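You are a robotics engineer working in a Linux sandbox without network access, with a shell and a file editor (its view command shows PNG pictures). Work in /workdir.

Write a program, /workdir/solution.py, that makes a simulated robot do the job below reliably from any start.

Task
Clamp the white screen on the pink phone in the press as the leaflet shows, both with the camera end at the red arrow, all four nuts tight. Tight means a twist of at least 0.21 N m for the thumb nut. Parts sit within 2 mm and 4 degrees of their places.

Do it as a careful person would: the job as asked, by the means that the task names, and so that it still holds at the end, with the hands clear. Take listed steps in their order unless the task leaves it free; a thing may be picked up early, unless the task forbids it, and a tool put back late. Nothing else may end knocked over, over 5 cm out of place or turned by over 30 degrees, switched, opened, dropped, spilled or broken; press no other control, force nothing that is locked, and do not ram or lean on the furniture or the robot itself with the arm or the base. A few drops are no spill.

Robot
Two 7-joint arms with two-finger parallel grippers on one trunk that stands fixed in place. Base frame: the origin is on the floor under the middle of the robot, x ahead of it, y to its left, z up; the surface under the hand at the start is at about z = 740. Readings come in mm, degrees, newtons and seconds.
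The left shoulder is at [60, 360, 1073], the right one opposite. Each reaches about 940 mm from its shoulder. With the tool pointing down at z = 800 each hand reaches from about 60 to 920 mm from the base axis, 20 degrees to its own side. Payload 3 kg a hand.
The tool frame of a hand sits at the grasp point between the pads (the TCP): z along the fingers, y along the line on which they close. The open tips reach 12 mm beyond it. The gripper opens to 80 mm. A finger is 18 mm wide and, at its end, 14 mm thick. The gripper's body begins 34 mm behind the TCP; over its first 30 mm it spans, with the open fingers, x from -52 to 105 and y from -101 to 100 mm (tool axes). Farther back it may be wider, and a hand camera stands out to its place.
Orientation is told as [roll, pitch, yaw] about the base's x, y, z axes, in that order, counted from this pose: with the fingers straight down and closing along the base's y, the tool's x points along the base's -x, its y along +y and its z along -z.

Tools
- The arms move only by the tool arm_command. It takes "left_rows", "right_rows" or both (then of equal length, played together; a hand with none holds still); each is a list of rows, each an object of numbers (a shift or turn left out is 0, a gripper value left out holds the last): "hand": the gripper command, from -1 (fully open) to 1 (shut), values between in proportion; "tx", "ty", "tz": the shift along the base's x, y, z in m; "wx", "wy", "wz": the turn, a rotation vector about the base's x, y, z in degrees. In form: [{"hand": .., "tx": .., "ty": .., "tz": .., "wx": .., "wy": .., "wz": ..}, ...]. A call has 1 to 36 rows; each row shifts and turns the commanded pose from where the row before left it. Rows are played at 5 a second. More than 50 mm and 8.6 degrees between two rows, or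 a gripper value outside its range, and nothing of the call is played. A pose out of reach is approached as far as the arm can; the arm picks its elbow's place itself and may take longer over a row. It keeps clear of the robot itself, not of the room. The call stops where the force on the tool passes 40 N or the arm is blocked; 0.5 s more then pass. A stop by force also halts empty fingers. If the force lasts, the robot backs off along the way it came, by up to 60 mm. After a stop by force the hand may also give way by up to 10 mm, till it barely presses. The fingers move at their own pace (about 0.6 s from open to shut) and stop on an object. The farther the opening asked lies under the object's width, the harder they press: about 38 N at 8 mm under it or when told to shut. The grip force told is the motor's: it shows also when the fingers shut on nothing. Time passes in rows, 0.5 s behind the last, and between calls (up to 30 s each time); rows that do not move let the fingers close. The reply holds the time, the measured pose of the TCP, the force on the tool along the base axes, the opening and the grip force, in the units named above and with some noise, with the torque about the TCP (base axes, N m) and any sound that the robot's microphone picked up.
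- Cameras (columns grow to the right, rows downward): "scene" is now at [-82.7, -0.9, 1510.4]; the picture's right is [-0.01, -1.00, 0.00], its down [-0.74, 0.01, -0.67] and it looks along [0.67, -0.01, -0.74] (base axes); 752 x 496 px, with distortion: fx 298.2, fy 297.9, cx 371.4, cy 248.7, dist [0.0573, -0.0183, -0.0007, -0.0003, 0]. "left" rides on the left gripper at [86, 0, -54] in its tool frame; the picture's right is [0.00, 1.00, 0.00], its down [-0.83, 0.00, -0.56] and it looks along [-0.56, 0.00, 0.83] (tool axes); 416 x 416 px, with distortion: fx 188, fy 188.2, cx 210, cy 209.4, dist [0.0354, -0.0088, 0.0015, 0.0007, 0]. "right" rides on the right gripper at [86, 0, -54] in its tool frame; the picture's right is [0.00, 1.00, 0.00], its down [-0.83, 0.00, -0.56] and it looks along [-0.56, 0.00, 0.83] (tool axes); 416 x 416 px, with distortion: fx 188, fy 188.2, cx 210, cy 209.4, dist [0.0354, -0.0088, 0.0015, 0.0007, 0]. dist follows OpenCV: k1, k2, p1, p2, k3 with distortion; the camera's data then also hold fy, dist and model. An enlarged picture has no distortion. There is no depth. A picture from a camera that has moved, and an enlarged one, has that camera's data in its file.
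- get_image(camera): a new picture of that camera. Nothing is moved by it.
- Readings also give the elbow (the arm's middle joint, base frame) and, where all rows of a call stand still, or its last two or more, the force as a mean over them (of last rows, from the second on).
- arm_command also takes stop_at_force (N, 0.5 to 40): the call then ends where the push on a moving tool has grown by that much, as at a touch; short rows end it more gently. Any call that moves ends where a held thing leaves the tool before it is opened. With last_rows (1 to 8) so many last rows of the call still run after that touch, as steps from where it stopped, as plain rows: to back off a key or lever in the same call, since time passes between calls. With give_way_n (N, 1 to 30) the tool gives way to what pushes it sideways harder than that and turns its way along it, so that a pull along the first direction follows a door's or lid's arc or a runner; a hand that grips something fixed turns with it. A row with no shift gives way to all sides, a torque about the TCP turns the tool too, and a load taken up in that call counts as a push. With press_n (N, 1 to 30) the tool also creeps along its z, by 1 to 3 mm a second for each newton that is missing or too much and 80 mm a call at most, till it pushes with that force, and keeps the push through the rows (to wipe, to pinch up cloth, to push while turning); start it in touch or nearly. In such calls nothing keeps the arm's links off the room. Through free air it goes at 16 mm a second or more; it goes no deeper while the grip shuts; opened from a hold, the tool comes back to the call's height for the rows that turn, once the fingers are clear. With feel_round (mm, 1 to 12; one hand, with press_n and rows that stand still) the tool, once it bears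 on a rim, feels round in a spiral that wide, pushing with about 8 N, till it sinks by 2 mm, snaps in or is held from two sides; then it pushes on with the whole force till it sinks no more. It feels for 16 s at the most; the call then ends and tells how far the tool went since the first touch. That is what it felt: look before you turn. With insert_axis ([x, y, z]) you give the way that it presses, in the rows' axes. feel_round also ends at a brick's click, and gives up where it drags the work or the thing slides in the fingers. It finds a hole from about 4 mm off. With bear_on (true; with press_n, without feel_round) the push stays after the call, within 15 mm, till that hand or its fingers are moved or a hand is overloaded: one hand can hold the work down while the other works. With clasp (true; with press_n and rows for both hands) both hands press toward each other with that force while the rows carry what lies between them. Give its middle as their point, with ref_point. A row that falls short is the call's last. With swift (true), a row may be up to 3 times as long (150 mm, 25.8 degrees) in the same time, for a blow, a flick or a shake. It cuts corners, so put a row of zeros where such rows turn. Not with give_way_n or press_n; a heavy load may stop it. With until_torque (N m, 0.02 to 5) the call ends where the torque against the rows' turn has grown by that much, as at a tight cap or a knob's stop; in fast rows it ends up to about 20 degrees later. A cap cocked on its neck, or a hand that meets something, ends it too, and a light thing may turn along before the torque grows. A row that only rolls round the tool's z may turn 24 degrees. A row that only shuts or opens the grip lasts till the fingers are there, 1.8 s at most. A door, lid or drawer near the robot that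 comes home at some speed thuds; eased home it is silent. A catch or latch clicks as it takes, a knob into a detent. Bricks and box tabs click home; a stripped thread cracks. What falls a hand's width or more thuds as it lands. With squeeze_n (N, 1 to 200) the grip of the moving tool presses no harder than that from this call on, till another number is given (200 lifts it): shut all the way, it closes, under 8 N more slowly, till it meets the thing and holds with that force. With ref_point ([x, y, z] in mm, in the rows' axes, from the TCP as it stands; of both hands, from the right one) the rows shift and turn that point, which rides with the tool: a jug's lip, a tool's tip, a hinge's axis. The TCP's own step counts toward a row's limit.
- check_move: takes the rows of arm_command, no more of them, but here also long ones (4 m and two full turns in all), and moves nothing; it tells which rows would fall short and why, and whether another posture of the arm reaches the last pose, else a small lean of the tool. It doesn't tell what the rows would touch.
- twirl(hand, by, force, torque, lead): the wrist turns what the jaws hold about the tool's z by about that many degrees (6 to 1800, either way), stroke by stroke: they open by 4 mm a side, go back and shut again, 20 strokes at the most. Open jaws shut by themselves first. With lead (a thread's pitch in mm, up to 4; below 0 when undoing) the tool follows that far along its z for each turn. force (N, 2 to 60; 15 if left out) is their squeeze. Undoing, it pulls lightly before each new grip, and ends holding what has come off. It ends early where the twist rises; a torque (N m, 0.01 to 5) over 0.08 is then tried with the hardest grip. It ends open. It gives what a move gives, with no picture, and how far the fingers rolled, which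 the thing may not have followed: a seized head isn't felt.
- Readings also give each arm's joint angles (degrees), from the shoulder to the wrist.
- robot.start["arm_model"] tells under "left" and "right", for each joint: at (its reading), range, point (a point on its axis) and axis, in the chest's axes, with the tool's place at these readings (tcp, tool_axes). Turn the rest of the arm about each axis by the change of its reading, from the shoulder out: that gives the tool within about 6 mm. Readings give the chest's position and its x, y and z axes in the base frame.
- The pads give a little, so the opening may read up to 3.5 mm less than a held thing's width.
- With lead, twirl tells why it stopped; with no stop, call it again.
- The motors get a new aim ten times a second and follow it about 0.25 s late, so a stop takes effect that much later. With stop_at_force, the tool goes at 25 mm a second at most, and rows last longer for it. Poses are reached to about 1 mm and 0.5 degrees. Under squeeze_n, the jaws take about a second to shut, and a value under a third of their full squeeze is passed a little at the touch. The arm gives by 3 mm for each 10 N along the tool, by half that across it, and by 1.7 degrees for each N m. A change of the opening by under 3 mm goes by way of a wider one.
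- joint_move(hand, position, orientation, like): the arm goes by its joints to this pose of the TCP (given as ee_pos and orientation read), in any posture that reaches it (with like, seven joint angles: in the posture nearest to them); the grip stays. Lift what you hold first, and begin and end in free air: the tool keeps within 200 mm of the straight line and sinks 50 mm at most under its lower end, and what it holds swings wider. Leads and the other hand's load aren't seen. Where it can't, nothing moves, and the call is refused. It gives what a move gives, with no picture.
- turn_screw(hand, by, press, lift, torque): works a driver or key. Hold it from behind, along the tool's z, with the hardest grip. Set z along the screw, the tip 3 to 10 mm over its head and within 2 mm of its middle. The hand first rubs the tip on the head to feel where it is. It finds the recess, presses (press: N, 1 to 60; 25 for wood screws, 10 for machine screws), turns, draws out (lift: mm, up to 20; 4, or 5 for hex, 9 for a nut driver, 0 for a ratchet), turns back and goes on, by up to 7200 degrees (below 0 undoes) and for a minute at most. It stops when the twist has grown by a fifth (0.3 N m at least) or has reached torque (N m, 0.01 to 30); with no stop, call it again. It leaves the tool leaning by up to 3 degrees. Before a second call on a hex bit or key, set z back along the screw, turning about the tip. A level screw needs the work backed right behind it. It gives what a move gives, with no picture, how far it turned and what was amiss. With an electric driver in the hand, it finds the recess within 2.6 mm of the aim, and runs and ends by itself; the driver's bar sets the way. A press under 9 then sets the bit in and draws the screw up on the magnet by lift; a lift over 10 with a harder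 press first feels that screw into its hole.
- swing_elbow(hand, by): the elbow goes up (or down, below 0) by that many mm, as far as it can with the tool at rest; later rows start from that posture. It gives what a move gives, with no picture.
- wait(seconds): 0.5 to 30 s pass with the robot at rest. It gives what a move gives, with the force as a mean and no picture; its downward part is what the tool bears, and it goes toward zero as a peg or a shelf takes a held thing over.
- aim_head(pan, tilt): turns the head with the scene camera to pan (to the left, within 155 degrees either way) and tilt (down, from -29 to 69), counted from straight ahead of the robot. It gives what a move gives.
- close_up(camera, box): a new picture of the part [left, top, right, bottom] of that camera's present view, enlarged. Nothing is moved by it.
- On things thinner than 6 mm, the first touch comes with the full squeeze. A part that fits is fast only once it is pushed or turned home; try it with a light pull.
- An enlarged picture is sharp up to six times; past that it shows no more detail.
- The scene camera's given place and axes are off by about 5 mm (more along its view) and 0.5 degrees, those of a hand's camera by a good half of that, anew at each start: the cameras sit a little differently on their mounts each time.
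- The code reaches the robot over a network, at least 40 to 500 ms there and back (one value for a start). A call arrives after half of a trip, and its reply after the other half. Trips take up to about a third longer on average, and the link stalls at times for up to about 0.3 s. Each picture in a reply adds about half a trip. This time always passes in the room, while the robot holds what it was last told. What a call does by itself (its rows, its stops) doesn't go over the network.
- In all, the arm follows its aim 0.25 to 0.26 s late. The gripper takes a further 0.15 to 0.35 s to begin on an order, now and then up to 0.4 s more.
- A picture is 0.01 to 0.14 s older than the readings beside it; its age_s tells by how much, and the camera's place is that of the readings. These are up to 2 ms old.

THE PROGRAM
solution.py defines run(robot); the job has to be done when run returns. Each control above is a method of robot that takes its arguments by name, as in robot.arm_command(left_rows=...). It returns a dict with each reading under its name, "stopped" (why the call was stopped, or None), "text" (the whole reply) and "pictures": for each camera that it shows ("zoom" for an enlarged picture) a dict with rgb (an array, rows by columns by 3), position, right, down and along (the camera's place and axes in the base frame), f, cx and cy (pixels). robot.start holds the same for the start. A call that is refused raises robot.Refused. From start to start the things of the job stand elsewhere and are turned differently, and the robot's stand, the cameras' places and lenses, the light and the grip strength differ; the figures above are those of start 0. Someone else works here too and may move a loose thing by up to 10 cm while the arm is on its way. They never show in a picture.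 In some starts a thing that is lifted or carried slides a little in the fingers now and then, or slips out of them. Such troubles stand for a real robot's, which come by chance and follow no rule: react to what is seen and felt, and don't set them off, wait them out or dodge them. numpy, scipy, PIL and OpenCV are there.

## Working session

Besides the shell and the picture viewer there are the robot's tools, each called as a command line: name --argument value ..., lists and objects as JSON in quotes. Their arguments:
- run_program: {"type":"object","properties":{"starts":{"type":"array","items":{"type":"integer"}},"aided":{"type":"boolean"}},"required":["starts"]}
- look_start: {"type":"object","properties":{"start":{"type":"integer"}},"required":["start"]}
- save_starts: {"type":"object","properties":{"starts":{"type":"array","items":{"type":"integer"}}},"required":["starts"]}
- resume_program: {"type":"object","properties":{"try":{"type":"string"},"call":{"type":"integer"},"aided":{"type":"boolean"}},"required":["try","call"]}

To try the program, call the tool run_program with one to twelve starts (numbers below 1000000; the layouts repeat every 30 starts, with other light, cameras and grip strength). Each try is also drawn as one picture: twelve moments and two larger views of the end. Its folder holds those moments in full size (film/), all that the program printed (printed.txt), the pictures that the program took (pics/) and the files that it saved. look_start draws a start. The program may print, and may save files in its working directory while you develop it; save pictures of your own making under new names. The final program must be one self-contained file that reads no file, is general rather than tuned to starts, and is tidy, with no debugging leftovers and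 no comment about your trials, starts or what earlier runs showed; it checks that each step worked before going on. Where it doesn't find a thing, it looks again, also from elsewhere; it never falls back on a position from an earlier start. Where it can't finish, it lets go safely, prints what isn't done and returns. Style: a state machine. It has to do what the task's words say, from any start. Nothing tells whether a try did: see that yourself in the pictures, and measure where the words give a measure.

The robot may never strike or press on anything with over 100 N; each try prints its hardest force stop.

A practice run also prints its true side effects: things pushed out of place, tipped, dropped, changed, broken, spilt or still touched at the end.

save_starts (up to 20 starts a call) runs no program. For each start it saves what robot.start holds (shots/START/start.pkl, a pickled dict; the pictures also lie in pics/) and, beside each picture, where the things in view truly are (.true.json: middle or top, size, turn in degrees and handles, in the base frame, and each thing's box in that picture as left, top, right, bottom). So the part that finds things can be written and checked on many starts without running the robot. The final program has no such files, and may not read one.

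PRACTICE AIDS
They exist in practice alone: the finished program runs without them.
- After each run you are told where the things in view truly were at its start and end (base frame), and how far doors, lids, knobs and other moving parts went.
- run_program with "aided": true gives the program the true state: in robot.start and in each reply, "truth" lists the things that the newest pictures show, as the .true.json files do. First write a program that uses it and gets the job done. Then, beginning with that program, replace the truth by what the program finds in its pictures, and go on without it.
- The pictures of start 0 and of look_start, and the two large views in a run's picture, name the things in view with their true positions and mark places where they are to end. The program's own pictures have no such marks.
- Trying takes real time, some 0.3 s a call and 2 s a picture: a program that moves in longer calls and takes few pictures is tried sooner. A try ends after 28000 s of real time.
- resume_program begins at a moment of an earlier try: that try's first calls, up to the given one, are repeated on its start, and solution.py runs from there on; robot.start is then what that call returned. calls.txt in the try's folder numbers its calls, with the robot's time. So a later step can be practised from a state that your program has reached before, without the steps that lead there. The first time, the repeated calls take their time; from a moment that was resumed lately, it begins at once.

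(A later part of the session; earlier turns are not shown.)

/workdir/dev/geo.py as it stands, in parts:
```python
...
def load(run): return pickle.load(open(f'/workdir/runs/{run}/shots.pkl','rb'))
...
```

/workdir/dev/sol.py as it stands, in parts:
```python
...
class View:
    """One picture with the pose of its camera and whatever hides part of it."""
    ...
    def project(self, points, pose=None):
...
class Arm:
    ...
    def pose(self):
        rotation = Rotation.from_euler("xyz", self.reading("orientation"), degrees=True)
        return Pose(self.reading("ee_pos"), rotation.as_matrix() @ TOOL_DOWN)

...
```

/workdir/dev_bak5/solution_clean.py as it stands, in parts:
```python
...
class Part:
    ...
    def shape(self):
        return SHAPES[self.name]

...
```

View /tmp/m.png

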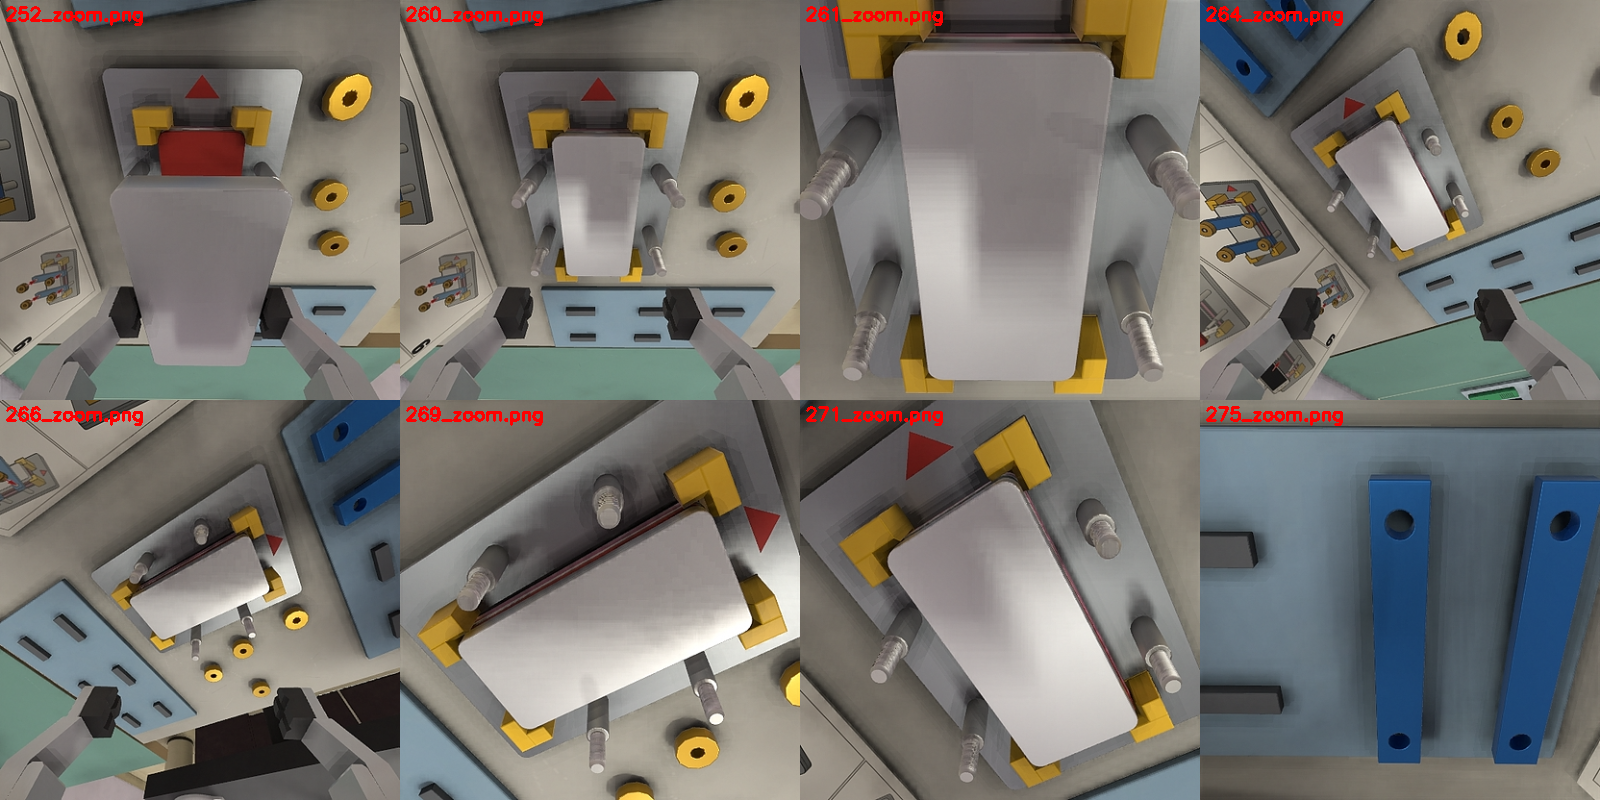

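run_program --starts '[22,23,24,25,26,27]'

```text
start 22: the program ran to its end; ended at 1435 s after 679 calls; force stops 0; side effects: none; picture: runs/034_start22/film.png
truly, at the start (base frame, mm): corner stop middle [451.0, -140.0, 755.0], turned -69.0 degrees; corner stop middle [355.0, 142.0, 755.0], turned 62.0 degrees; corner stop middle [356.0, -226.0, 755.0], turned 26.0 degrees; corner stop middle [400.0, 8.0, 755.0], turned -177.0 degrees; black rubber pad middle [440.0, 141.0, 757.0], turned -91.0 degrees; pink phone body middle [540.0, 140.0, 759.0], turned -91.0 degrees; white phone screen middle [640.0, 138.0, 756.0], turned -91.0 degrees; red rubber pad middle [462.0, -304.0, 757.0], turned -89.0 degrees; pressure plate middle [557.0, -302.0, 760.0], turned -89.0 degrees; clamp bar middle [632.0, -300.0, 760.0], turned -89.0 degrees; clamp bar middle [687.0, -299.0, 760.0], turned -89.0 degrees; thumb nut middle [482.0, 30.0, 747.0], turned -97.0 degrees; thumb nut middle [455.0, -33.0, 747.0], turned 65.0 degrees; thumb nut middle [474.0, -92.0, 747.0], turned -25.0 degrees; thumb nut middle [510.0, -158.0, 747.0], turned -65.0 degrees; press parts board middle [562.0, -302.0, 747.0], turned -89.0 degrees
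truly, at the end (base frame, mm): corner stop middle [644.0, -135.0, 764.0], turned -91.0 degrees; corner stop middle [583.0, -6.0, 764.0], turned 90.0 degrees; corner stop middle [645.0, -7.0, 764.0], turned 0.0 degrees; corner stop middle [582.0, -134.0, 764.0], turned -180.0 degrees; black rubber pad middle [614.0, -70.0, 756.0], turned -91.0 degrees; pink phone body middle [614.0, -71.0, 763.0], turned -90.0 degrees; white phone screen middle [613.0, -70.0, 768.0], turned -91.0 degrees; red rubber pad middle [614.0, -70.0, 772.0], turned 89.0 degrees; pressure plate middle [613.0, -71.0, 779.0], turned 89.0 degrees; clamp bar middle [613.0, -41.0, 790.0], turned 0.0 degrees; clamp bar middle [612.0, -100.0, 790.0], turned -1.0 degrees; thumb nut middle [566.0, -40.0, 802.0], turned 136.0 degrees; thumb nut middle [565.0, -100.0, 802.0], turned -2.0 degrees; thumb nut middle [661.0, -101.0, 802.0], turned -95.0 degrees; thumb nut middle [662.0, -41.0, 802.0], turned -158.0 degrees; orange staff t-shirt middle [637.0, -537.0, 765.0]
The screen is clamped; the nuts have stood twists of 0.38, 0.39, 0.37, 0.34 N m.

start 23: the program ran to its end; ended at 561 s after 166 calls; force stops 0; side effects: none; picture: runs/034_start23/film.png
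truly, at the start (base frame, mm): corner stop middle [392.0, 107.0, 755.0], turned -175.0 degrees; corner stop middle [390.0, 39.0, 755.0], turned -10.0 degrees; corner stop middle [517.0, -223.0, 755.0], turned -90.0 degrees; corner stop middle [488.0, 52.0, 755.0], turned 99.0 degrees; black rubber pad middle [444.0, 298.0, 757.0], turned -90.0 degrees; pink phone body middle [544.0, 298.0, 759.0], turned -90.0 degrees; white phone screen middle [644.0, 298.0, 756.0], turned -90.0 degrees; red rubber pad middle [440.0, -125.0, 757.0], turned -90.0 degrees; pressure plate middle [535.0, -125.0, 760.0], turned -90.0 degrees; clamp bar middle [610.0, -125.0, 760.0], turned -90.0 degrees; clamp bar middle [665.0, -125.0, 760.0], turned -90.0 degrees; thumb nut middle [509.0, 153.0, 747.0], turned -121.0 degrees; thumb nut middle [425.0, 187.0, 747.0], turned -160.0 degrees; thumb nut middle [446.0, 66.0, 747.0], turned 91.0 degrees; thumb nut middle [488.0, -8.0, 747.0], turned 177.0 degrees; press parts board middle [540.0, -125.0, 747.0], turned -90.0 degrees
truly, at the end (base frame, mm): corner stop middle [584.0, 16.0, 764.0], turned -180.0 degrees; corner stop middle [646.0, 16.0, 764.0], turned -90.0 degrees; corner stop middle [517.0, -223.0, 755.0], turned -90.0 degrees; corner stop middle [646.0, 144.0, 764.0], turned 0.0 degrees; black rubber pad middle [444.0, 298.0, 757.0], turned -90.0 degrees; pink phone body middle [544.0, 298.0, 759.0], turned -90.0 degrees; white phone screen middle [644.0, 298.0, 756.0], turned -90.0 degrees; red rubber pad middle [440.0, -125.0, 757.0], turned -90.0 degrees; pressure plate middle [535.0, -125.0, 760.0], turned -90.0 degrees; clamp bar middle [610.0, -125.0, 760.0], turned -90.0 degrees; clamp bar middle [665.0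, -125.0, 760.0], turned -90.0 degrees; thumb nut middle [509.0, 153.0, 747.0], turned -121.0 degrees; thumb nut middle [425.0, 187.0, 747.0], turned -160.0 degrees; thumb nut middle [446.0, 66.0, 747.0], turned 91.0 degrees; thumb nut middle [488.0, -8.0, 747.0], turned 177.0 degrees; orange staff t-shirt middle [637.0, -387.0, 765.0]
Setback in CHOOSE: no hand has room and reach to take the corner stop to its seat
Setback in CHOOSE: no hand has room and reach to take the corner stop to its seat
Setback in CHOOSE: no hand has room and reach to take the corner stop to its seat
Setback in CHOOSE: no hand has room and reach to take the corner stop to its seat
Setback in CHOOSE: no hand has room and reach to take the corner stop to its seat
Setback in CHOOSE: no hand has room and reach to take the corner stop to its seat
Setback in CHOOSE: no hand has room and reach to take the corner stop to its seat
Setback in CHOOSE: no hand has room and reach to take the corner stop to its seat
Setback in CHOOSE: no hand has room and reach to take the corner stop to its seat
Not done: 1 x corner stop not fitted, 1 x black pad not fitted, 1 x phone not fitted, 1 x screen not fitted, 1 x red pad not fitted, 1 x pressure plate not fitted, 2 x clamp bar not fitted, 4 x thumb nut not fitted, 4 x thumb nut not proved tight

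start 24: the program ran to its end; ended at 1372 s after 682 calls; force stops 0; side effects: none; picture: runs/034_start24/film.png
truly, at the start (base frame, mm): corner stop middle [432.0, -120.0, 755.0], turned 43.0 degrees; corner stop middle [724.0, -12.0, 755.0], turned 165.0 degrees; corner stop middle [439.0, -49.0, 755.0], turned 58.0 degrees; corner stop middle [727.0, -184.0, 755.0], turned -109.0 degrees; black rubber pad middle [435.0, 134.0, 757.0], turned -89.0 degrees; pink phone body middle [535.0, 135.0, 759.0], turned -89.0 degrees; white phone screen middle [635.0, 136.0, 756.0], turned -89.0 degrees; red rubber pad middle [412.0, -309.0, 757.0], turned -90.0 degrees; pressure plate middle [507.0, -309.0, 760.0], turned -90.0 degrees; clamp bar middle [582.0, -309.0, 760.0], turned -90.0 degrees; clamp bar middle [637.0, -309.0, 760.0], turned -90.0 degrees; thumb nut middle [389.0, -39.0, 747.0], turned 1.0 degrees; thumb nut middle [509.0, -20.0, 747.0], turned -77.0 degrees; thumb nut middle [488.0, -112.0, 747.0], turned -75.0 degrees; thumb nut middle [405.0, -182.0, 747.0], turned -30.0 degrees; phone parts board middle [535.0, 135.0, 747.0], turned -89.0 degrees
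truly, at the end (base frame, mm): corner stop middle [645.0, -6.0, 764.0], turned 0.0 degrees; corner stop middle [645.0, -134.0, 764.0], turned -90.0 degrees; corner stop middle [583.0, -134.0, 764.0], turned 180.0 degrees; corner stop middle [583.0, -6.0, 764.0], turned 90.0 degrees; black rubber pad middle [613.0, -70.0, 756.0], turned -90.0 degrees; pink phone body middle [614.0, -70.0, 763.0], turned -90.0 degrees; white phone screen middle [614.0, -70.0, 768.0], turned -90.0 degrees; red rubber pad middle [614.0, -69.0, 772.0], turned 90.0 degrees; pressure plate middle [615.0, -70.0, 779.0], turned 90.0 degrees; clamp bar middle [613.0, -100.0, 790.0], turned 0.0 degrees; clamp bar middle [613.0, -40.0, 790.0], turned -1.0 degrees; thumb nut middle [566.0, -40.0, 802.0], turned -91.0 degrees; thumb nut middle [662.0, -40.0, 802.0], turned -47.0 degrees; thumb nut middle [662.0, -100.0, 802.0], turned -94.0 degrees; thumb nut middle [566.0, -100.0, 802.0], turned -132.0 degrees; press parts board middle [512.0, -309.0, 747.0], turned -90.0 degrees
Setback in APPROACH: the corner stop is not where it was
Setback in GRASP: the left hand was stopped on its way up (stopped in row 8 (left hand): the held thing left the tool; the commanded pose is now the measured one)
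The screen is clamped; the nuts have stood twists of 0.41, 0.36, 0.34, 0.42 N m.

start 25: the program ran to its end; ended at 1334 s after 653 calls; force stops 0; side effects: none; picture: runs/034_start25/film.png
truly, at the start (base frame, mm): corner stop middle [463.0, -73.0, 755.0], turned 91.0 degrees; corner stop middle [482.0, 79.0, 755.0], turned -119.0 degrees; corner stop middle [530.0, -41.0, 755.0], turned 180.0 degrees; corner stop middle [547.0, -84.0, 755.0], turned 146.0 degrees; black rubber pad middle [540.0, 185.0, 757.0], turned -90.0 degrees; pink phone body middle [640.0, 185.0, 759.0], turned -90.0 degrees; white phone screen middle [740.0, 185.0, 756.0], turned -90.0 degrees; red rubber pad middle [518.0, -228.0, 757.0], turned -92.0 degrees; pressure plate middle [613.0, -232.0, 760.0], turned -92.0 degrees; clamp bar middle [688.0, -234.0, 760.0], turned -92.0 degrees; clamp bar middle [743.0, -236.0, 760.0], turned -92.0 degrees; thumb nut middle [548.0, 34.0, 747.0], turned -88.0 degrees; thumb nut middle [612.0, 40.0, 747.0], turned 0.0 degrees; thumb nut middle [594.0, -8.0, 747.0], turned -84.0 degrees; thumb nut middle [487.0, -33.0, 747.0], turned 179.0 degrees; press parts board middle [618.0, -232.0, 747.0], turned -92.0 degrees
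truly, at the end (base frame, mm): corner stop middle [682.0, 43.0, 764.0], turned 89.0 degrees; corner stop middle [744.0, 42.0, 764.0], turned -1.0 degrees; corner stop middle [679.0, -85.0, 764.0], turned 179.0 degrees; corner stop middle [742.0, -86.0, 764.0], turned -91.0 degrees; black rubber pad middle [711.0, -21.0, 756.0], turned -91.0 degrees; pink phone body middle [712.0, -22.0, 763.0], turned -91.0 degrees; white phone screen middle [712.0, -22.0, 768.0], turned -91.0 degrees; red rubber pad middle [711.0, -21.0, 772.0], turned -91.0 degrees; pressure plate middle [711.0, -22.0, 779.0], turned -91.0 degrees; clamp bar middle [711.0, -52.0, 790.0], turned -1.0 degrees; clamp bar middle [713.0, 7.0, 790.0], turned -1.0 degrees; thumb nut middle [663.0, -51.0, 802.0], turned 132.0 degrees; thumb nut middle [760.0, 8.0, 802.0], turned 38.0 degrees; thumb nut middle [759.0, -52.0, 802.0], turned -139.0 degrees; thumb nut middle [664.0, 9.0, 802.0], turned 84.0 degrees; orange staff t-shirt middle [737.0, -487.0, 765.0]
The clamp bar did not go in; it is lifted and measured again.
Setback in RUN_NUT_DOWN: a nut does not run down its post
The screen is clamped; the nuts have stood twists of 0.35, 0.46, 0.44, 0.44 N m.

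start 26: the program ran to its end; ended at 2146 s after 862 calls; force stops 1, the hardest at 40 N; side effects: none; picture: runs/034_start26/film.png
truly, at the start (base frame, mm): corner stop middle [384.0, -37.0, 755.0], turned 83.0 degrees; corner stop middle [357.0, 214.0, 755.0], turned 123.0 degrees; corner stop middle [433.0, -111.0, 755.0], turned -179.0 degrees; corner stop middle [509.0, -87.0, 755.0], turned 94.0 degrees; black rubber pad middle [440.0, 185.0, 757.0], turned -90.0 degrees; pink phone body middle [540.0, 185.0, 759.0], turned -90.0 degrees; white phone screen middle [640.0, 185.0, 756.0], turned -90.0 degrees; red rubber pad middle [469.0, -243.0, 757.0], turned -93.0 degrees; pressure plate middle [564.0, -248.0, 760.0], turned -93.0 degrees; clamp bar middle [639.0, -252.0, 760.0], turned -93.0 degrees; clamp bar middle [694.0, -256.0, 760.0], turned -93.0 degrees; thumb nut middle [493.0, 74.0, 747.0], turned -80.0 degrees; thumb nut middle [417.0, 22.0, 747.0], turned -15.0 degrees; thumb nut middle [456.0, -25.0, 747.0], turned -87.0 degrees; thumb nut middle [374.0, -95.0, 747.0], turned 109.0 degrees; phone parts board middle [540.0, 185.0, 747.0], turned -90.0 degrees
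truly, at the end (base frame, mm): corner stop middle [644.0, 41.0, 764.0], turned 0.0 degrees; corner stop middle [581.0, 42.0, 764.0], turned 89.0 degrees; corner stop middle [642.0, -87.0, 764.0], turned -90.0 degrees; corner stop middle [580.0, -86.0, 764.0], turned 180.0 degrees; black rubber pad middle [611.0, -22.0, 756.0], turned -91.0 degrees; pink phone body middle [611.0, -22.0, 763.0], turned -91.0 degrees; white phone screen middle [611.0, -22.0, 768.0], turned -91.0 degrees; red rubber pad middle [612.0, -23.0, 772.0], turned -91.0 degrees; pressure plate middle [612.0, -23.0, 779.0], turned -91.0 degrees; clamp bar middle [612.0, -53.0, 790.0], turned 180.0 degrees; clamp bar middle [612.0, 7.0, 790.0], turned 179.0 degrees; thumb nut middle [564.0, 8.0, 802.0], turned -138.0 degrees; thumb nut middle [563.0, -52.0, 802.0], turned -131.0 degrees; thumb nut middle [659.0, -53.0, 802.0], turned -130.0 degrees; thumb nut middle [660.0, 7.0, 802.0], turned -7.0 degrees; orange staff t-shirt middle [637.0, -487.0, 765.0]
Setback in GRASP: the right hand was stopped on its way up (stopped in row 10 (right hand): the held thing left the tool; the commanded pose is now the measured one)
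Setback in APPROACH: the corner stop is not where it was
Setback in APPROACH: the corner stop is not where it was
Setback in GRASP: the right hand was stopped on its way up (stopped in row 9 (right hand): the held thing left the tool; the commanded pose is now the measured one)
Setback in APPROACH: the thumb nut is not where it was
Setback in GRASP: the right hand was stopped on its way up (stopped in row 13 (right hand): the held thing left the tool; the commanded pose is now the measured one)
The screen is clamped; the nuts have stood twists of 0.39, 0.34, 0.36, 0.39 N m.

start 27: the program ran to its end; ended at 1190 s after 671 calls; force stops 0; side effects: none; picture: runs/034_start27/film.png
truly, at the start (base frame, mm): corner stop middle [444.0, -9.0, 755.0], turned -147.0 degrees; corner stop middle [508.0, -17.0, 755.0], turned 129.0 degrees; corner stop middle [499.0, -147.0, 755.0], turned -135.0 degrees; corner stop middle [416.0, -265.0, 755.0], turned -53.0 degrees; black rubber pad middle [494.0, 137.0, 757.0], turned -95.0 degrees; pink phone body middle [593.0, 128.0, 759.0], turned -95.0 degrees; white phone screen middle [693.0, 120.0, 756.0], turned -95.0 degrees; red rubber pad middle [521.0, -282.0, 757.0], turned -90.0 degrees; pressure plate middle [616.0, -282.0, 760.0], turned -90.0 degrees; clamp bar middle [691.0, -282.0, 760.0], turned -90.0 degrees; clamp bar middle [746.0, -282.0, 760.0], turned -90.0 degrees; thumb nut middle [479.0, -87.0, 747.0], turned -85.0 degrees; thumb nut middle [533.0, -95.0, 747.0], turned 132.0 degrees; thumb nut middle [425.0, -132.0, 747.0], turned -68.0 degrees; thumb nut middle [552.0, -145.0, 747.0], turned -88.0 degrees; phone parts board middle [593.0, 128.0, 747.0], turned -95.0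 degrees
truly, at the end (base frame, mm): corner stop middle [632.0, -134.0, 764.0], turned 179.0 degrees; corner stop middle [633.0, -6.0, 764.0], turned 90.0 degrees; corner stop middle [695.0, -135.0, 764.0], turned -91.0 degrees; corner stop middle [696.0, -6.0, 764.0], turned 0.0 degrees; black rubber pad middle [663.0, -71.0, 756.0], turned -90.0 degrees; pink phone body middle [664.0, -70.0, 763.0], turned -90.0 degrees; white phone screen middle [664.0, -70.0, 768.0], turned -90.0 degrees; red rubber pad middle [665.0, -70.0, 772.0], turned 90.0 degrees; pressure plate middle [665.0, -71.0, 779.0], turned 90.0 degrees; clamp bar middle [663.0, -40.0, 790.0], turned 0.0 degrees; clamp bar middle [664.0, -100.0, 790.0], turned 0.0 degrees; thumb nut middle [616.0, -100.0, 802.0], turned -153.0 degrees; thumb nut middle [712.0, -41.0, 802.0], turned 85.0 degrees; thumb nut middle [712.0, -101.0, 802.0], turned -155.0 degrees; thumb nut middle [616.0, -40.0, 802.0], turned 177.0 degrees; orange staff t-shirt middle [687.0, -537.0, 765.0]
The screen is clamped; the nuts have stood twists of 0.36, 0.35, 0.33, 0.29 N m.
```

```bash
cd /workdir; ls runs/034_start23/pics | grep png | tr '\n' ' '; python3 - <<'E'
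import cv2,glob,numpy as np
fs=sorted(glob.glob('/workdir/runs/034_start23/pics/*zoom*.png'))
a=cv2.imread(fs[10]); print(a.shape)
a=cv2.resize(a,(1200,int(1200*a.shape[0]/a.shape[1])))
ims=[cv2.resize(cv2.imread(f),(400,400)) for f in fs[-4:-1]]
cv2.imwrite('/tmp/m.png',np.vstack([a,np.hstack(ims)]))
E
```

```text
000_left.png 000_right.png 000_scene.png 006_zoom.png 009_zoom.png 011_zoom.png 014_zoom.png 017_zoom.png 023_zoom.png 025_zoom.png 028_zoom.png 031_zoom.png 035_zoom.png 036_zoom.png 040_zoom.png 044_zoom.png 051_zoom.png 052_zoom.png 061_zoom.png 062_zoom.png 066_zoom.png 071_zoom.png 077_zoom.png 078_zoom.png 087_zoom.png 088_zoom.png 094_zoom.png 098_zoom.png 104_zoom.png 105_zoom.png 113_zoom.png 114_zoom.png 120_zoom.png 122_zoom.png 125_zoom.png 127_zoom.png 131_zoom.png 133_zoom.png 135_zoom.png 138_zoom.png 142_zoom.png 144_zoom.png 146_zoom.png 148_zoom.png 153_zoom.png 155_zoom.png 157_zoom.png 159_zoom.png 163_zoom.png 165_zoom.png 167_zoom.png 169_zoom.png 173_zoom.png 175_zoom.png 177_zoom.png 179_zoom.png 183_zoom.png 185_zoom.png 187_zoom.png 189_zoom.png 193_zoom.png 195_zoom.png 197_zoom.png 199_zoom.png (497, 752, 3)
```

View /tmp/m.png

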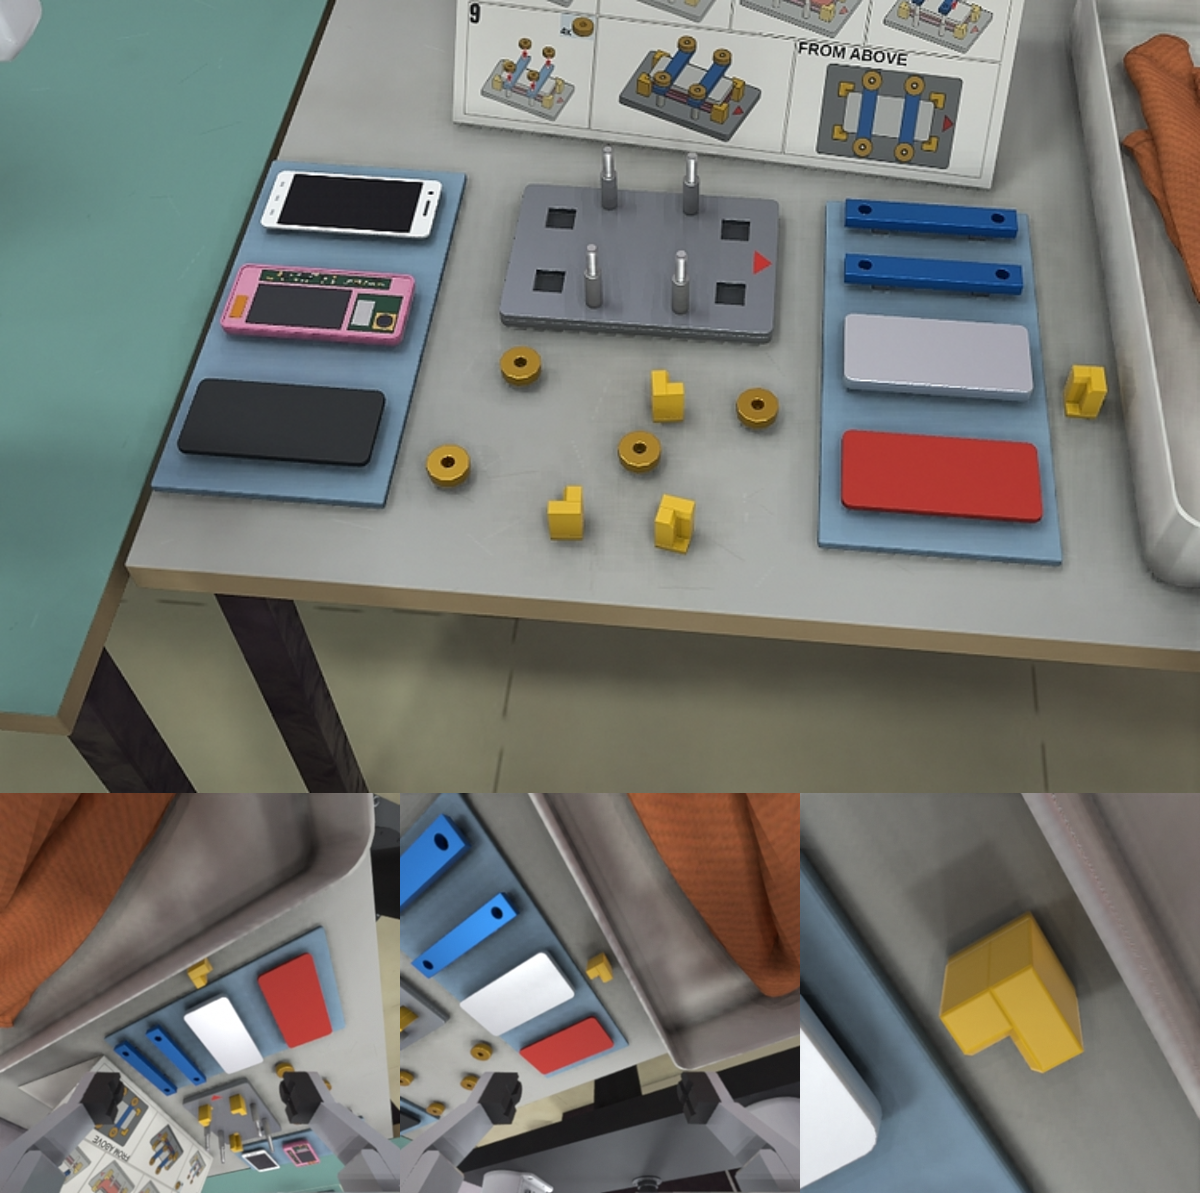

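```bash
cd /workdir; ls shots | tr '\n' ' '; echo; cat dev/tv.py; cat dev/t_plan.py; cat runs/034_start23/pics/036_zoom.json; echo; for r in runs/03[134]*; do echo -n "$r $(ls $r/pics 2>/dev/null | wc -l); "; done; python3 -c "
import json;d=json.load(open('shots/0/pics/000_scene.true.json')) if __import__('os').path.exists('shots/0/pics/000_scene.true.json') else None
print([t['name'] for t in (d if isinstance(d,list) else d['things'])] if d else None)"; ls shots/0 shots/0/pics
```

```text
0 1 2 3 4 5 6 7 8 9 
import sol,geo,re,cv2,numpy as np
from sol import *
def mount(v): return MOUNT*Pose(v[:3],turn(v[3:6]))
def mounts(run):
    M={}
    for l in open(f'/workdir/runs/{run}/printed.txt'):
        m=re.match(r'calib (\w+) \[([^\]]*)\]',l)
        if m: M[m[1]]=mount(np.array(m[2].split(),float))
    return M
def tool(s): return Pose(s['pos'],Rotation.from_euler('xyz',s['ori'],degrees=True).as_matrix()@TOOL_DOWN)
def view(s,M,extra=()):
    if s['hand']=='scene': return View(s['pic'])
    t=tool(s); return View(s['pic'],t*M[s['hand']],[so.at(t) for so in fingers(round(s['width'] or 80))+PALM]+list(extra))
def draw(im,v,shape,pose,col=(0,255,0),k=1):
    for so in shape.solids:
        for a,b,_,_ in so.edges:
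            p=np.rint(((v.project(pose*np.array([a,b]))+.5)*k-.5)*16).astype(int); cv2.line(im,tuple(p[0]),tuple(p[1]),col,1,cv2.LINE_AA,4)
def dots(im,v,shape,pose,k=1):
    pr=EdgeProbe(v,shape,pose,.5).find(); e=np.abs(pr.found)/pr.scale
    for p,g,x in zip(pr.pixels,pr.good,e):
        cv2.circle(im,tuple(np.rint(((p+.5)*k-.5)*16).astype(int)),16,(0,255,0) if g and x<max(.45,1.2/pr.scale) else (255,0,0),-1,cv2.LINE_AA,4)
def big(s,k=2): return cv2.resize(np.ascontiguousarray(s['pic']['rgb']),None,fx=k,fy=k,interpolation=cv2.INTER_CUBIC)
def ps(p): return f"{p.p.round(1)} yaw {p.yaw:.1f} tilt {p.tilt:.1f}"
import sys,time,json,geo,sol
from sol import *
from t_scene import truth
class R: pass
NAMES={'corner stop':'corner stop','black rubber pad':'black pad','pink phone body':'phone','white phone screen':'screen','red rubber pad':'red pad','pressure plate':'pressure plate','clamp bar':'clamp bar','thumb nut':'thumb nut'}
PRESS_AT={0:(715,-20,879,-42,-10),1:(677,30,853,-4,-11.7),2:(723,-14,873,45,-1.5),3:(673,32,846,11,3.3),4:(623,37,798,98,-7.2),5:(616,-122,764,-192,-2),6:(669,-81,823,-82,-2.8),7:(667,-82,804,-67,-11),8:(712,-64,881,-123,-10),9:(618,-16,740,-3,-.5)}
import pickle
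for s in eval(sys.argv[1]):
    r=R(); r.start=pickle.load(open(f'/workdir/shots/{s}/start.pkl','rb')); job=Job(r); b=job.bench
    v=View(geo.load(f'007_start{s}')[1]); x,y,lx,ly,lyaw=PRESS_AT[s]
    b.press=Pose.level(x,y,754,-90); b.leaflet=Pose.level(lx,ly,740,lyaw)
    job.add_loose_parts(v,b.support_heights[:1]); b.homes=[Part(p.name,p.pose) for p in b.loose]
    if len(sys.argv)>2:
        rng=np.random.default_rng(s+int(sys.argv[2]))
        for name in SMALL_PARTS:
            p=[p for p in b.loose if p.name==name][rng.integers(4)]; rot=RESTING_TURNS[name][rng.integers(1,len(RESTING_TURNS[name]))]
            p.pose=resting_pose(name,rot,*p.middle[:2],740,rng.uniform(0,360)); print(name,rot,p.middle.round())
    t0=time.time(); o=[]
    for a in job.arms: a.parked=True
    while b.open_seats() and len(o)<24:
        t1=time.time()
        try: st=job.choose()
        except Setback as e: o.append(str(e)); break
        if st is not State.APPROACH: o.append(st.name); break
        p=job.plan; t=p.part.pose*p.grip
        for a in job.arms: a.parked=a is not p.arm
        o.append(f"{p.part.name.split()[-1][:4]} {p.arm.name[0]}{p.cost:.1f}"+(f" L{np.linalg.norm(yaw_and_lean(t)[1]):.0f}" if np.linalg.norm(yaw_and_lean(t)[1])>1 else '')+(' REST' if p.rest else ''))
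        if time.time()-t1>4: o[-1]+=f' ({time.time()-t1:.0f}s)'
        if len(sys.argv)>3: print(o[-1],p.part.pose.tilt,p.rest and p.rest.tilt)
        if p.rest: p.part.pose=p.rest; o[-1]+=f' t{p.rest.tilt:.0f}'
        else: b.loose.remove(p.part); b.filled[p.seat]=p.seat.pose
    print(s,round(time.time()-t0),'|'.join(o))
{"position": [-85.6, 5.7, 1506.5], "right": [0.0732, -0.9973, 0.0], "down": [-0.7715, -0.0567, -0.6337], "along": [0.632, 0.0464, -0.7736], "f": 896.8, "cx": 420.5, "cy": 223.0, "age_s": 0.052}
['corner stop', 'corner stop', 'corner stop', 'corner stop', 'black rubber pad', 'pink phone body', 'white phone screen', 'red rubber pad', 'pressure plate', 'clamp bar', 'clamp bar', 'thumb nut', 'thumb nut', 'thumb nut', 'thumb nut', 'phone parts board']
shots/0:
pics
start.pkl

shots/0/pics:
000_left.json
000_left.png
000_left.true.json
000_right.json
000_right.png
000_right.true.json
000_scene.json
000_scene.png
000_scene.true.json
```

```bash
cd /workdir; python3 - <<'E'
import cv2,glob,numpy as np
o=[]
for r in ('034_start23','034_start22'):
    fs=sorted(glob.glob(f'/workdir/runs/{r}/pics/*zoom*.png'))
    o.append(np.hstack([cv2.resize(cv2.imread(fs[i]),(752,496)) for i in (0,9)]))
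cv2.imwrite('/tmp/m.png',np.vstack(o))
E
```

```text
(no output)
```

View /tmp/m.png

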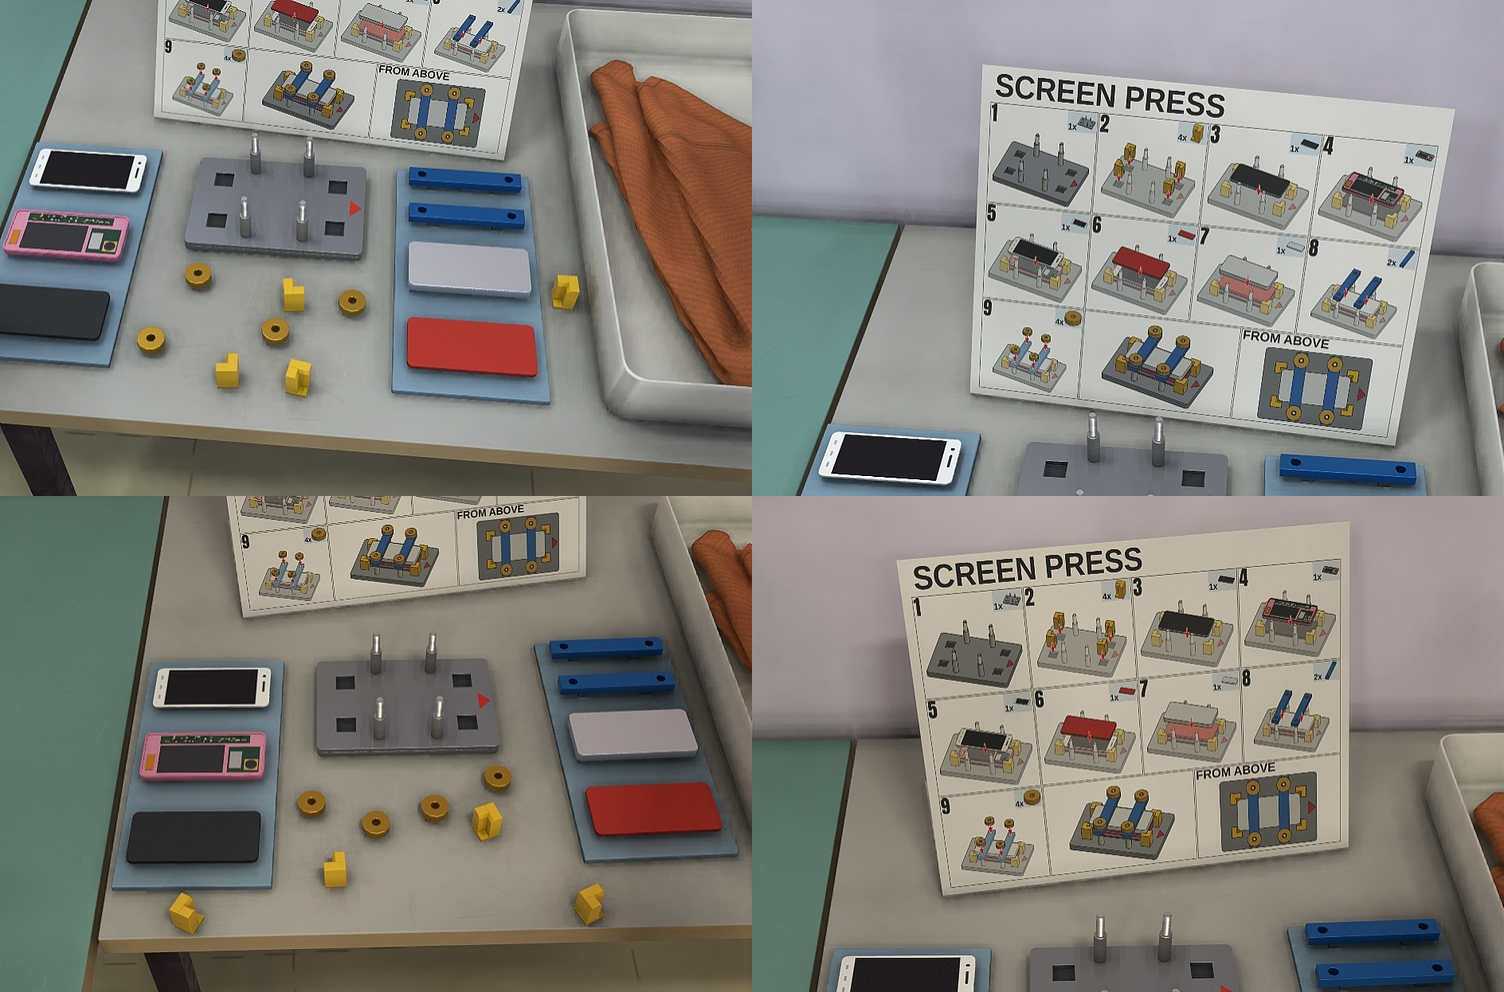

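```bash
cd /workdir/dev; cat > t_tray.py <<'E'
import json,glob,sys
from tv import *
def load(f):
    d=json.load(open(f[:-4]+'.json')); d['rgb']=cv2.imread(f)[...,::-1].copy(); return d
def rect(v,z,x0,x1,y0,y1,k=1.0):
    xs=np.arange(x1,x0,-1/k); ys=np.arange(y1,y0,-1/k)
    g=np.stack(np.meshgrid(xs,ys,[z],indexing='ij'),-1)[:,:,0]
    p=v.project(g).astype(np.float32)
    return cv2.remap(v.rgb,p[...,0],p[...,1],cv2.INTER_LINEAR).clip(0,255).astype(np.uint8)
if __name__=='__main__':
    R='/workdir/runs/034_start23/pics/'
    o=[]
    for f in ('000_scene','000_right','036_zoom','120_zoom','122_zoom'):
        v=View(load(R+f+'.png')); print(f,v.pose.p.round())
        x0,x1,y0,y1=330,950,-580 if '000' in f else -380,-180
        im=rect(v,810,x0,x1,y0,y1,1.2)
        for y in range(y0,y1,20): cv2.line(im,(int((y1-y)*1.2),0),(int((y1-y)*1.2),14 if y%100 else 30),(255,0,0))
        for x in range(340,x1,20): cv2.line(im,(0,int((x1-x)*1.2)),(10 if x%100 else 25,int((x1-x)*1.2)),(255,0,0))
        o.append(im)
        for z in (800,810,820):
            pr=rect(v,z,450,600,-290,-225,2).mean(axis=(0,2)); i=np.argmax(pr[8:-8]-(pr[:-16]+pr[16:])/2)+8
            print('   z',z,'ridge y',-225-i/2,end='')
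        print()
    cv2.imwrite('/tmp/m.png',np.hstack(o)[...,::-1])
E
python3 t_tray.py
```

```text
000_scene [ -86.    6. 1506.]
   z 800 ridge y -254.5   z 810 ridge y -251.0   z 820 ridge y -247.5
000_right [ 393.  -74. 1048.]
   z 800 ridge y -261.5   z 810 ridge y -254.0   z 820 ridge y -246.0
036_zoom [ -86.    6. 1506.]
   z 800 ridge y -257.0   z 810 ridge y -253.5   z 820 ridge y -250.0
120_zoom [ 469. -299.  958.]
   z 800 ridge y -248.0   z 810 ridge y -251.0   z 820 ridge y -254.5
122_zoom [ 585. -265.  958.]
   z 800 ridge y -250.0   z 810 ridge y -251.0   z 820 ridge y -252.0
```

View /tmp/m.png

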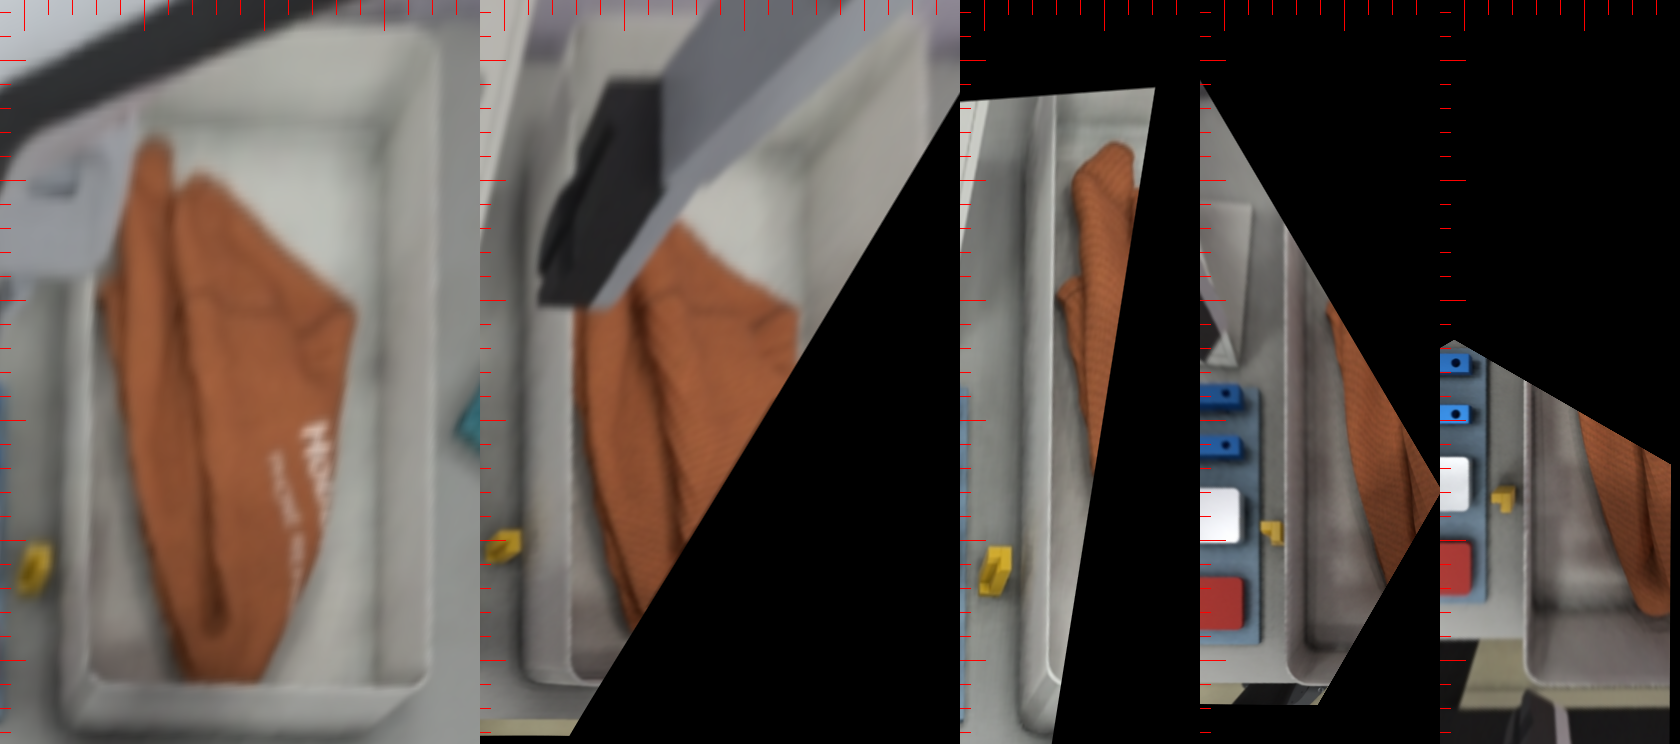

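```bash
cd /workdir; head -3 runs/034_start26/calls.txt; grep -vE '^[0-9]+ [0-9.]+ s [a-z_]+$' runs/034_start26/calls.txt | cut -c1-170 | grep -v 'torque\|as much as' | head -20; cat > dev/sheet.py <<'E'
import cv2,glob,numpy as np,sys
fs=sorted(glob.glob(f'/workdir/runs/{sys.argv[1]}/pics/*zoom*.png'),key=lambda f:int(f.split('/')[-1].split('_')[0]))
a,b,w,s=map(int,sys.argv[2:6]); print(len(fs)); fs=fs[a:b]
ims=[cv2.resize(cv2.imread(f),(s,s),interpolation=cv2.INTER_AREA) for f in fs]
for i,(f,im) in enumerate(zip(fs,ims)): cv2.putText(im,f"{a+i}:{f.split('/')[-1].split('_')[0]}",(3,14),0,.5,(0,0,255),2)
while len(ims)%w: ims.append(ims[0]*0)
cv2.imwrite('/tmp/m.png',np.vstack([np.hstack(ims[i:i+w]) for i in range(0,len(ims),w)]))
E
python3 dev/sheet.py 034_start25 65 110 9 180
```

```text
1 3.0 s arm_command
2 4.2 s joint_move
3 6.7 s arm_command
123
```

View /tmp/m.png

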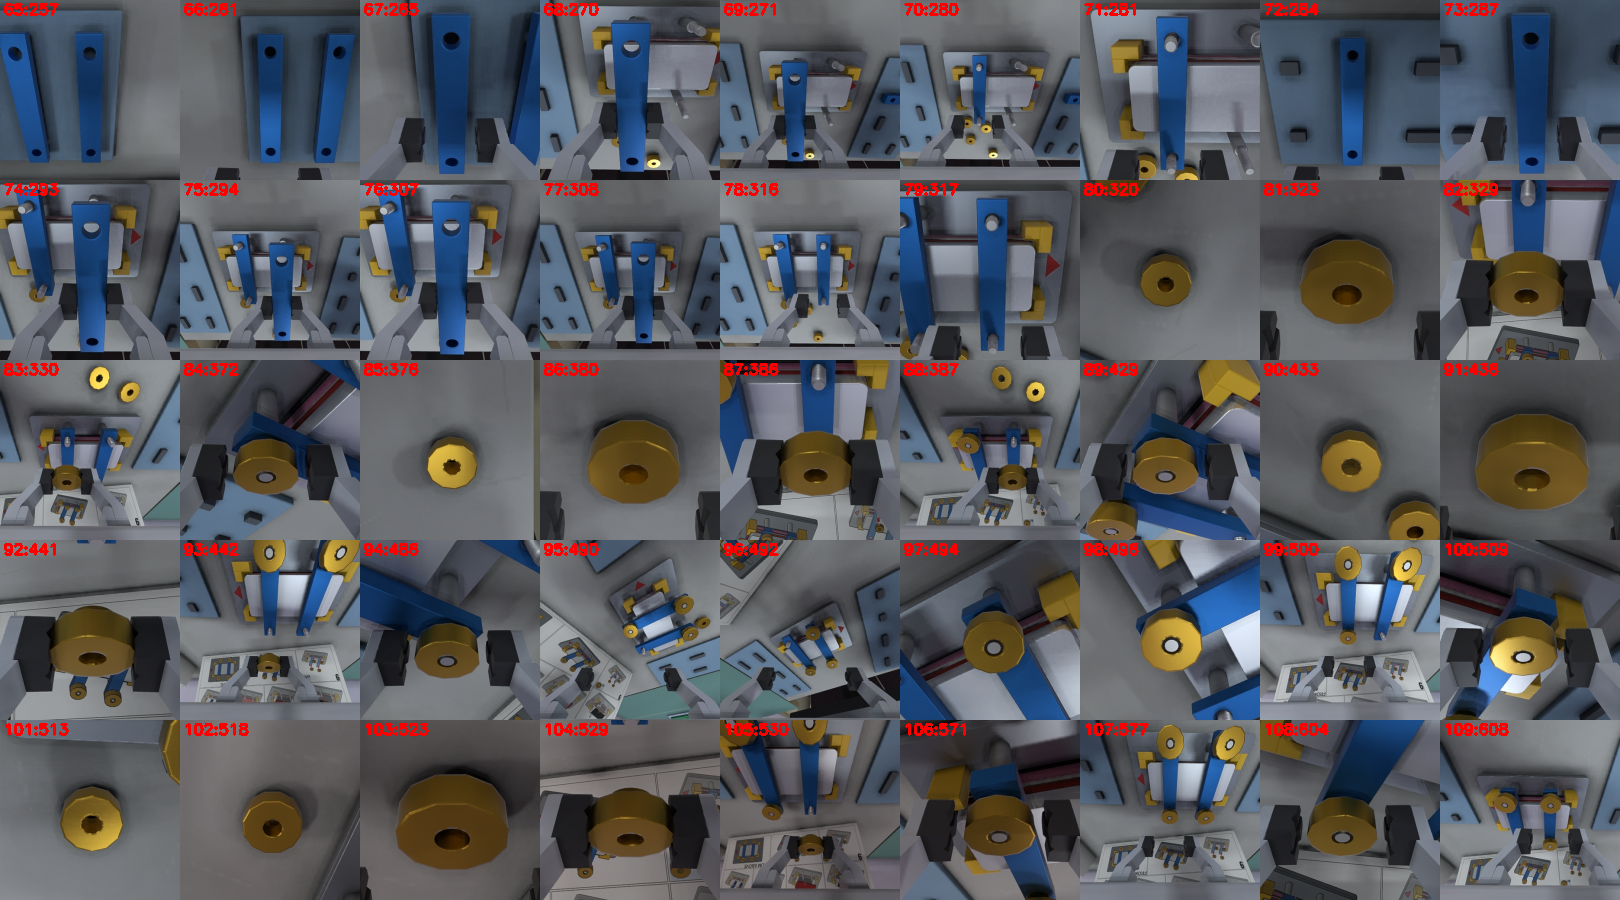

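```bash
cd /workdir; python3 dev/sheet.py 034_start26 10 170 16 105
```

```text
170
```

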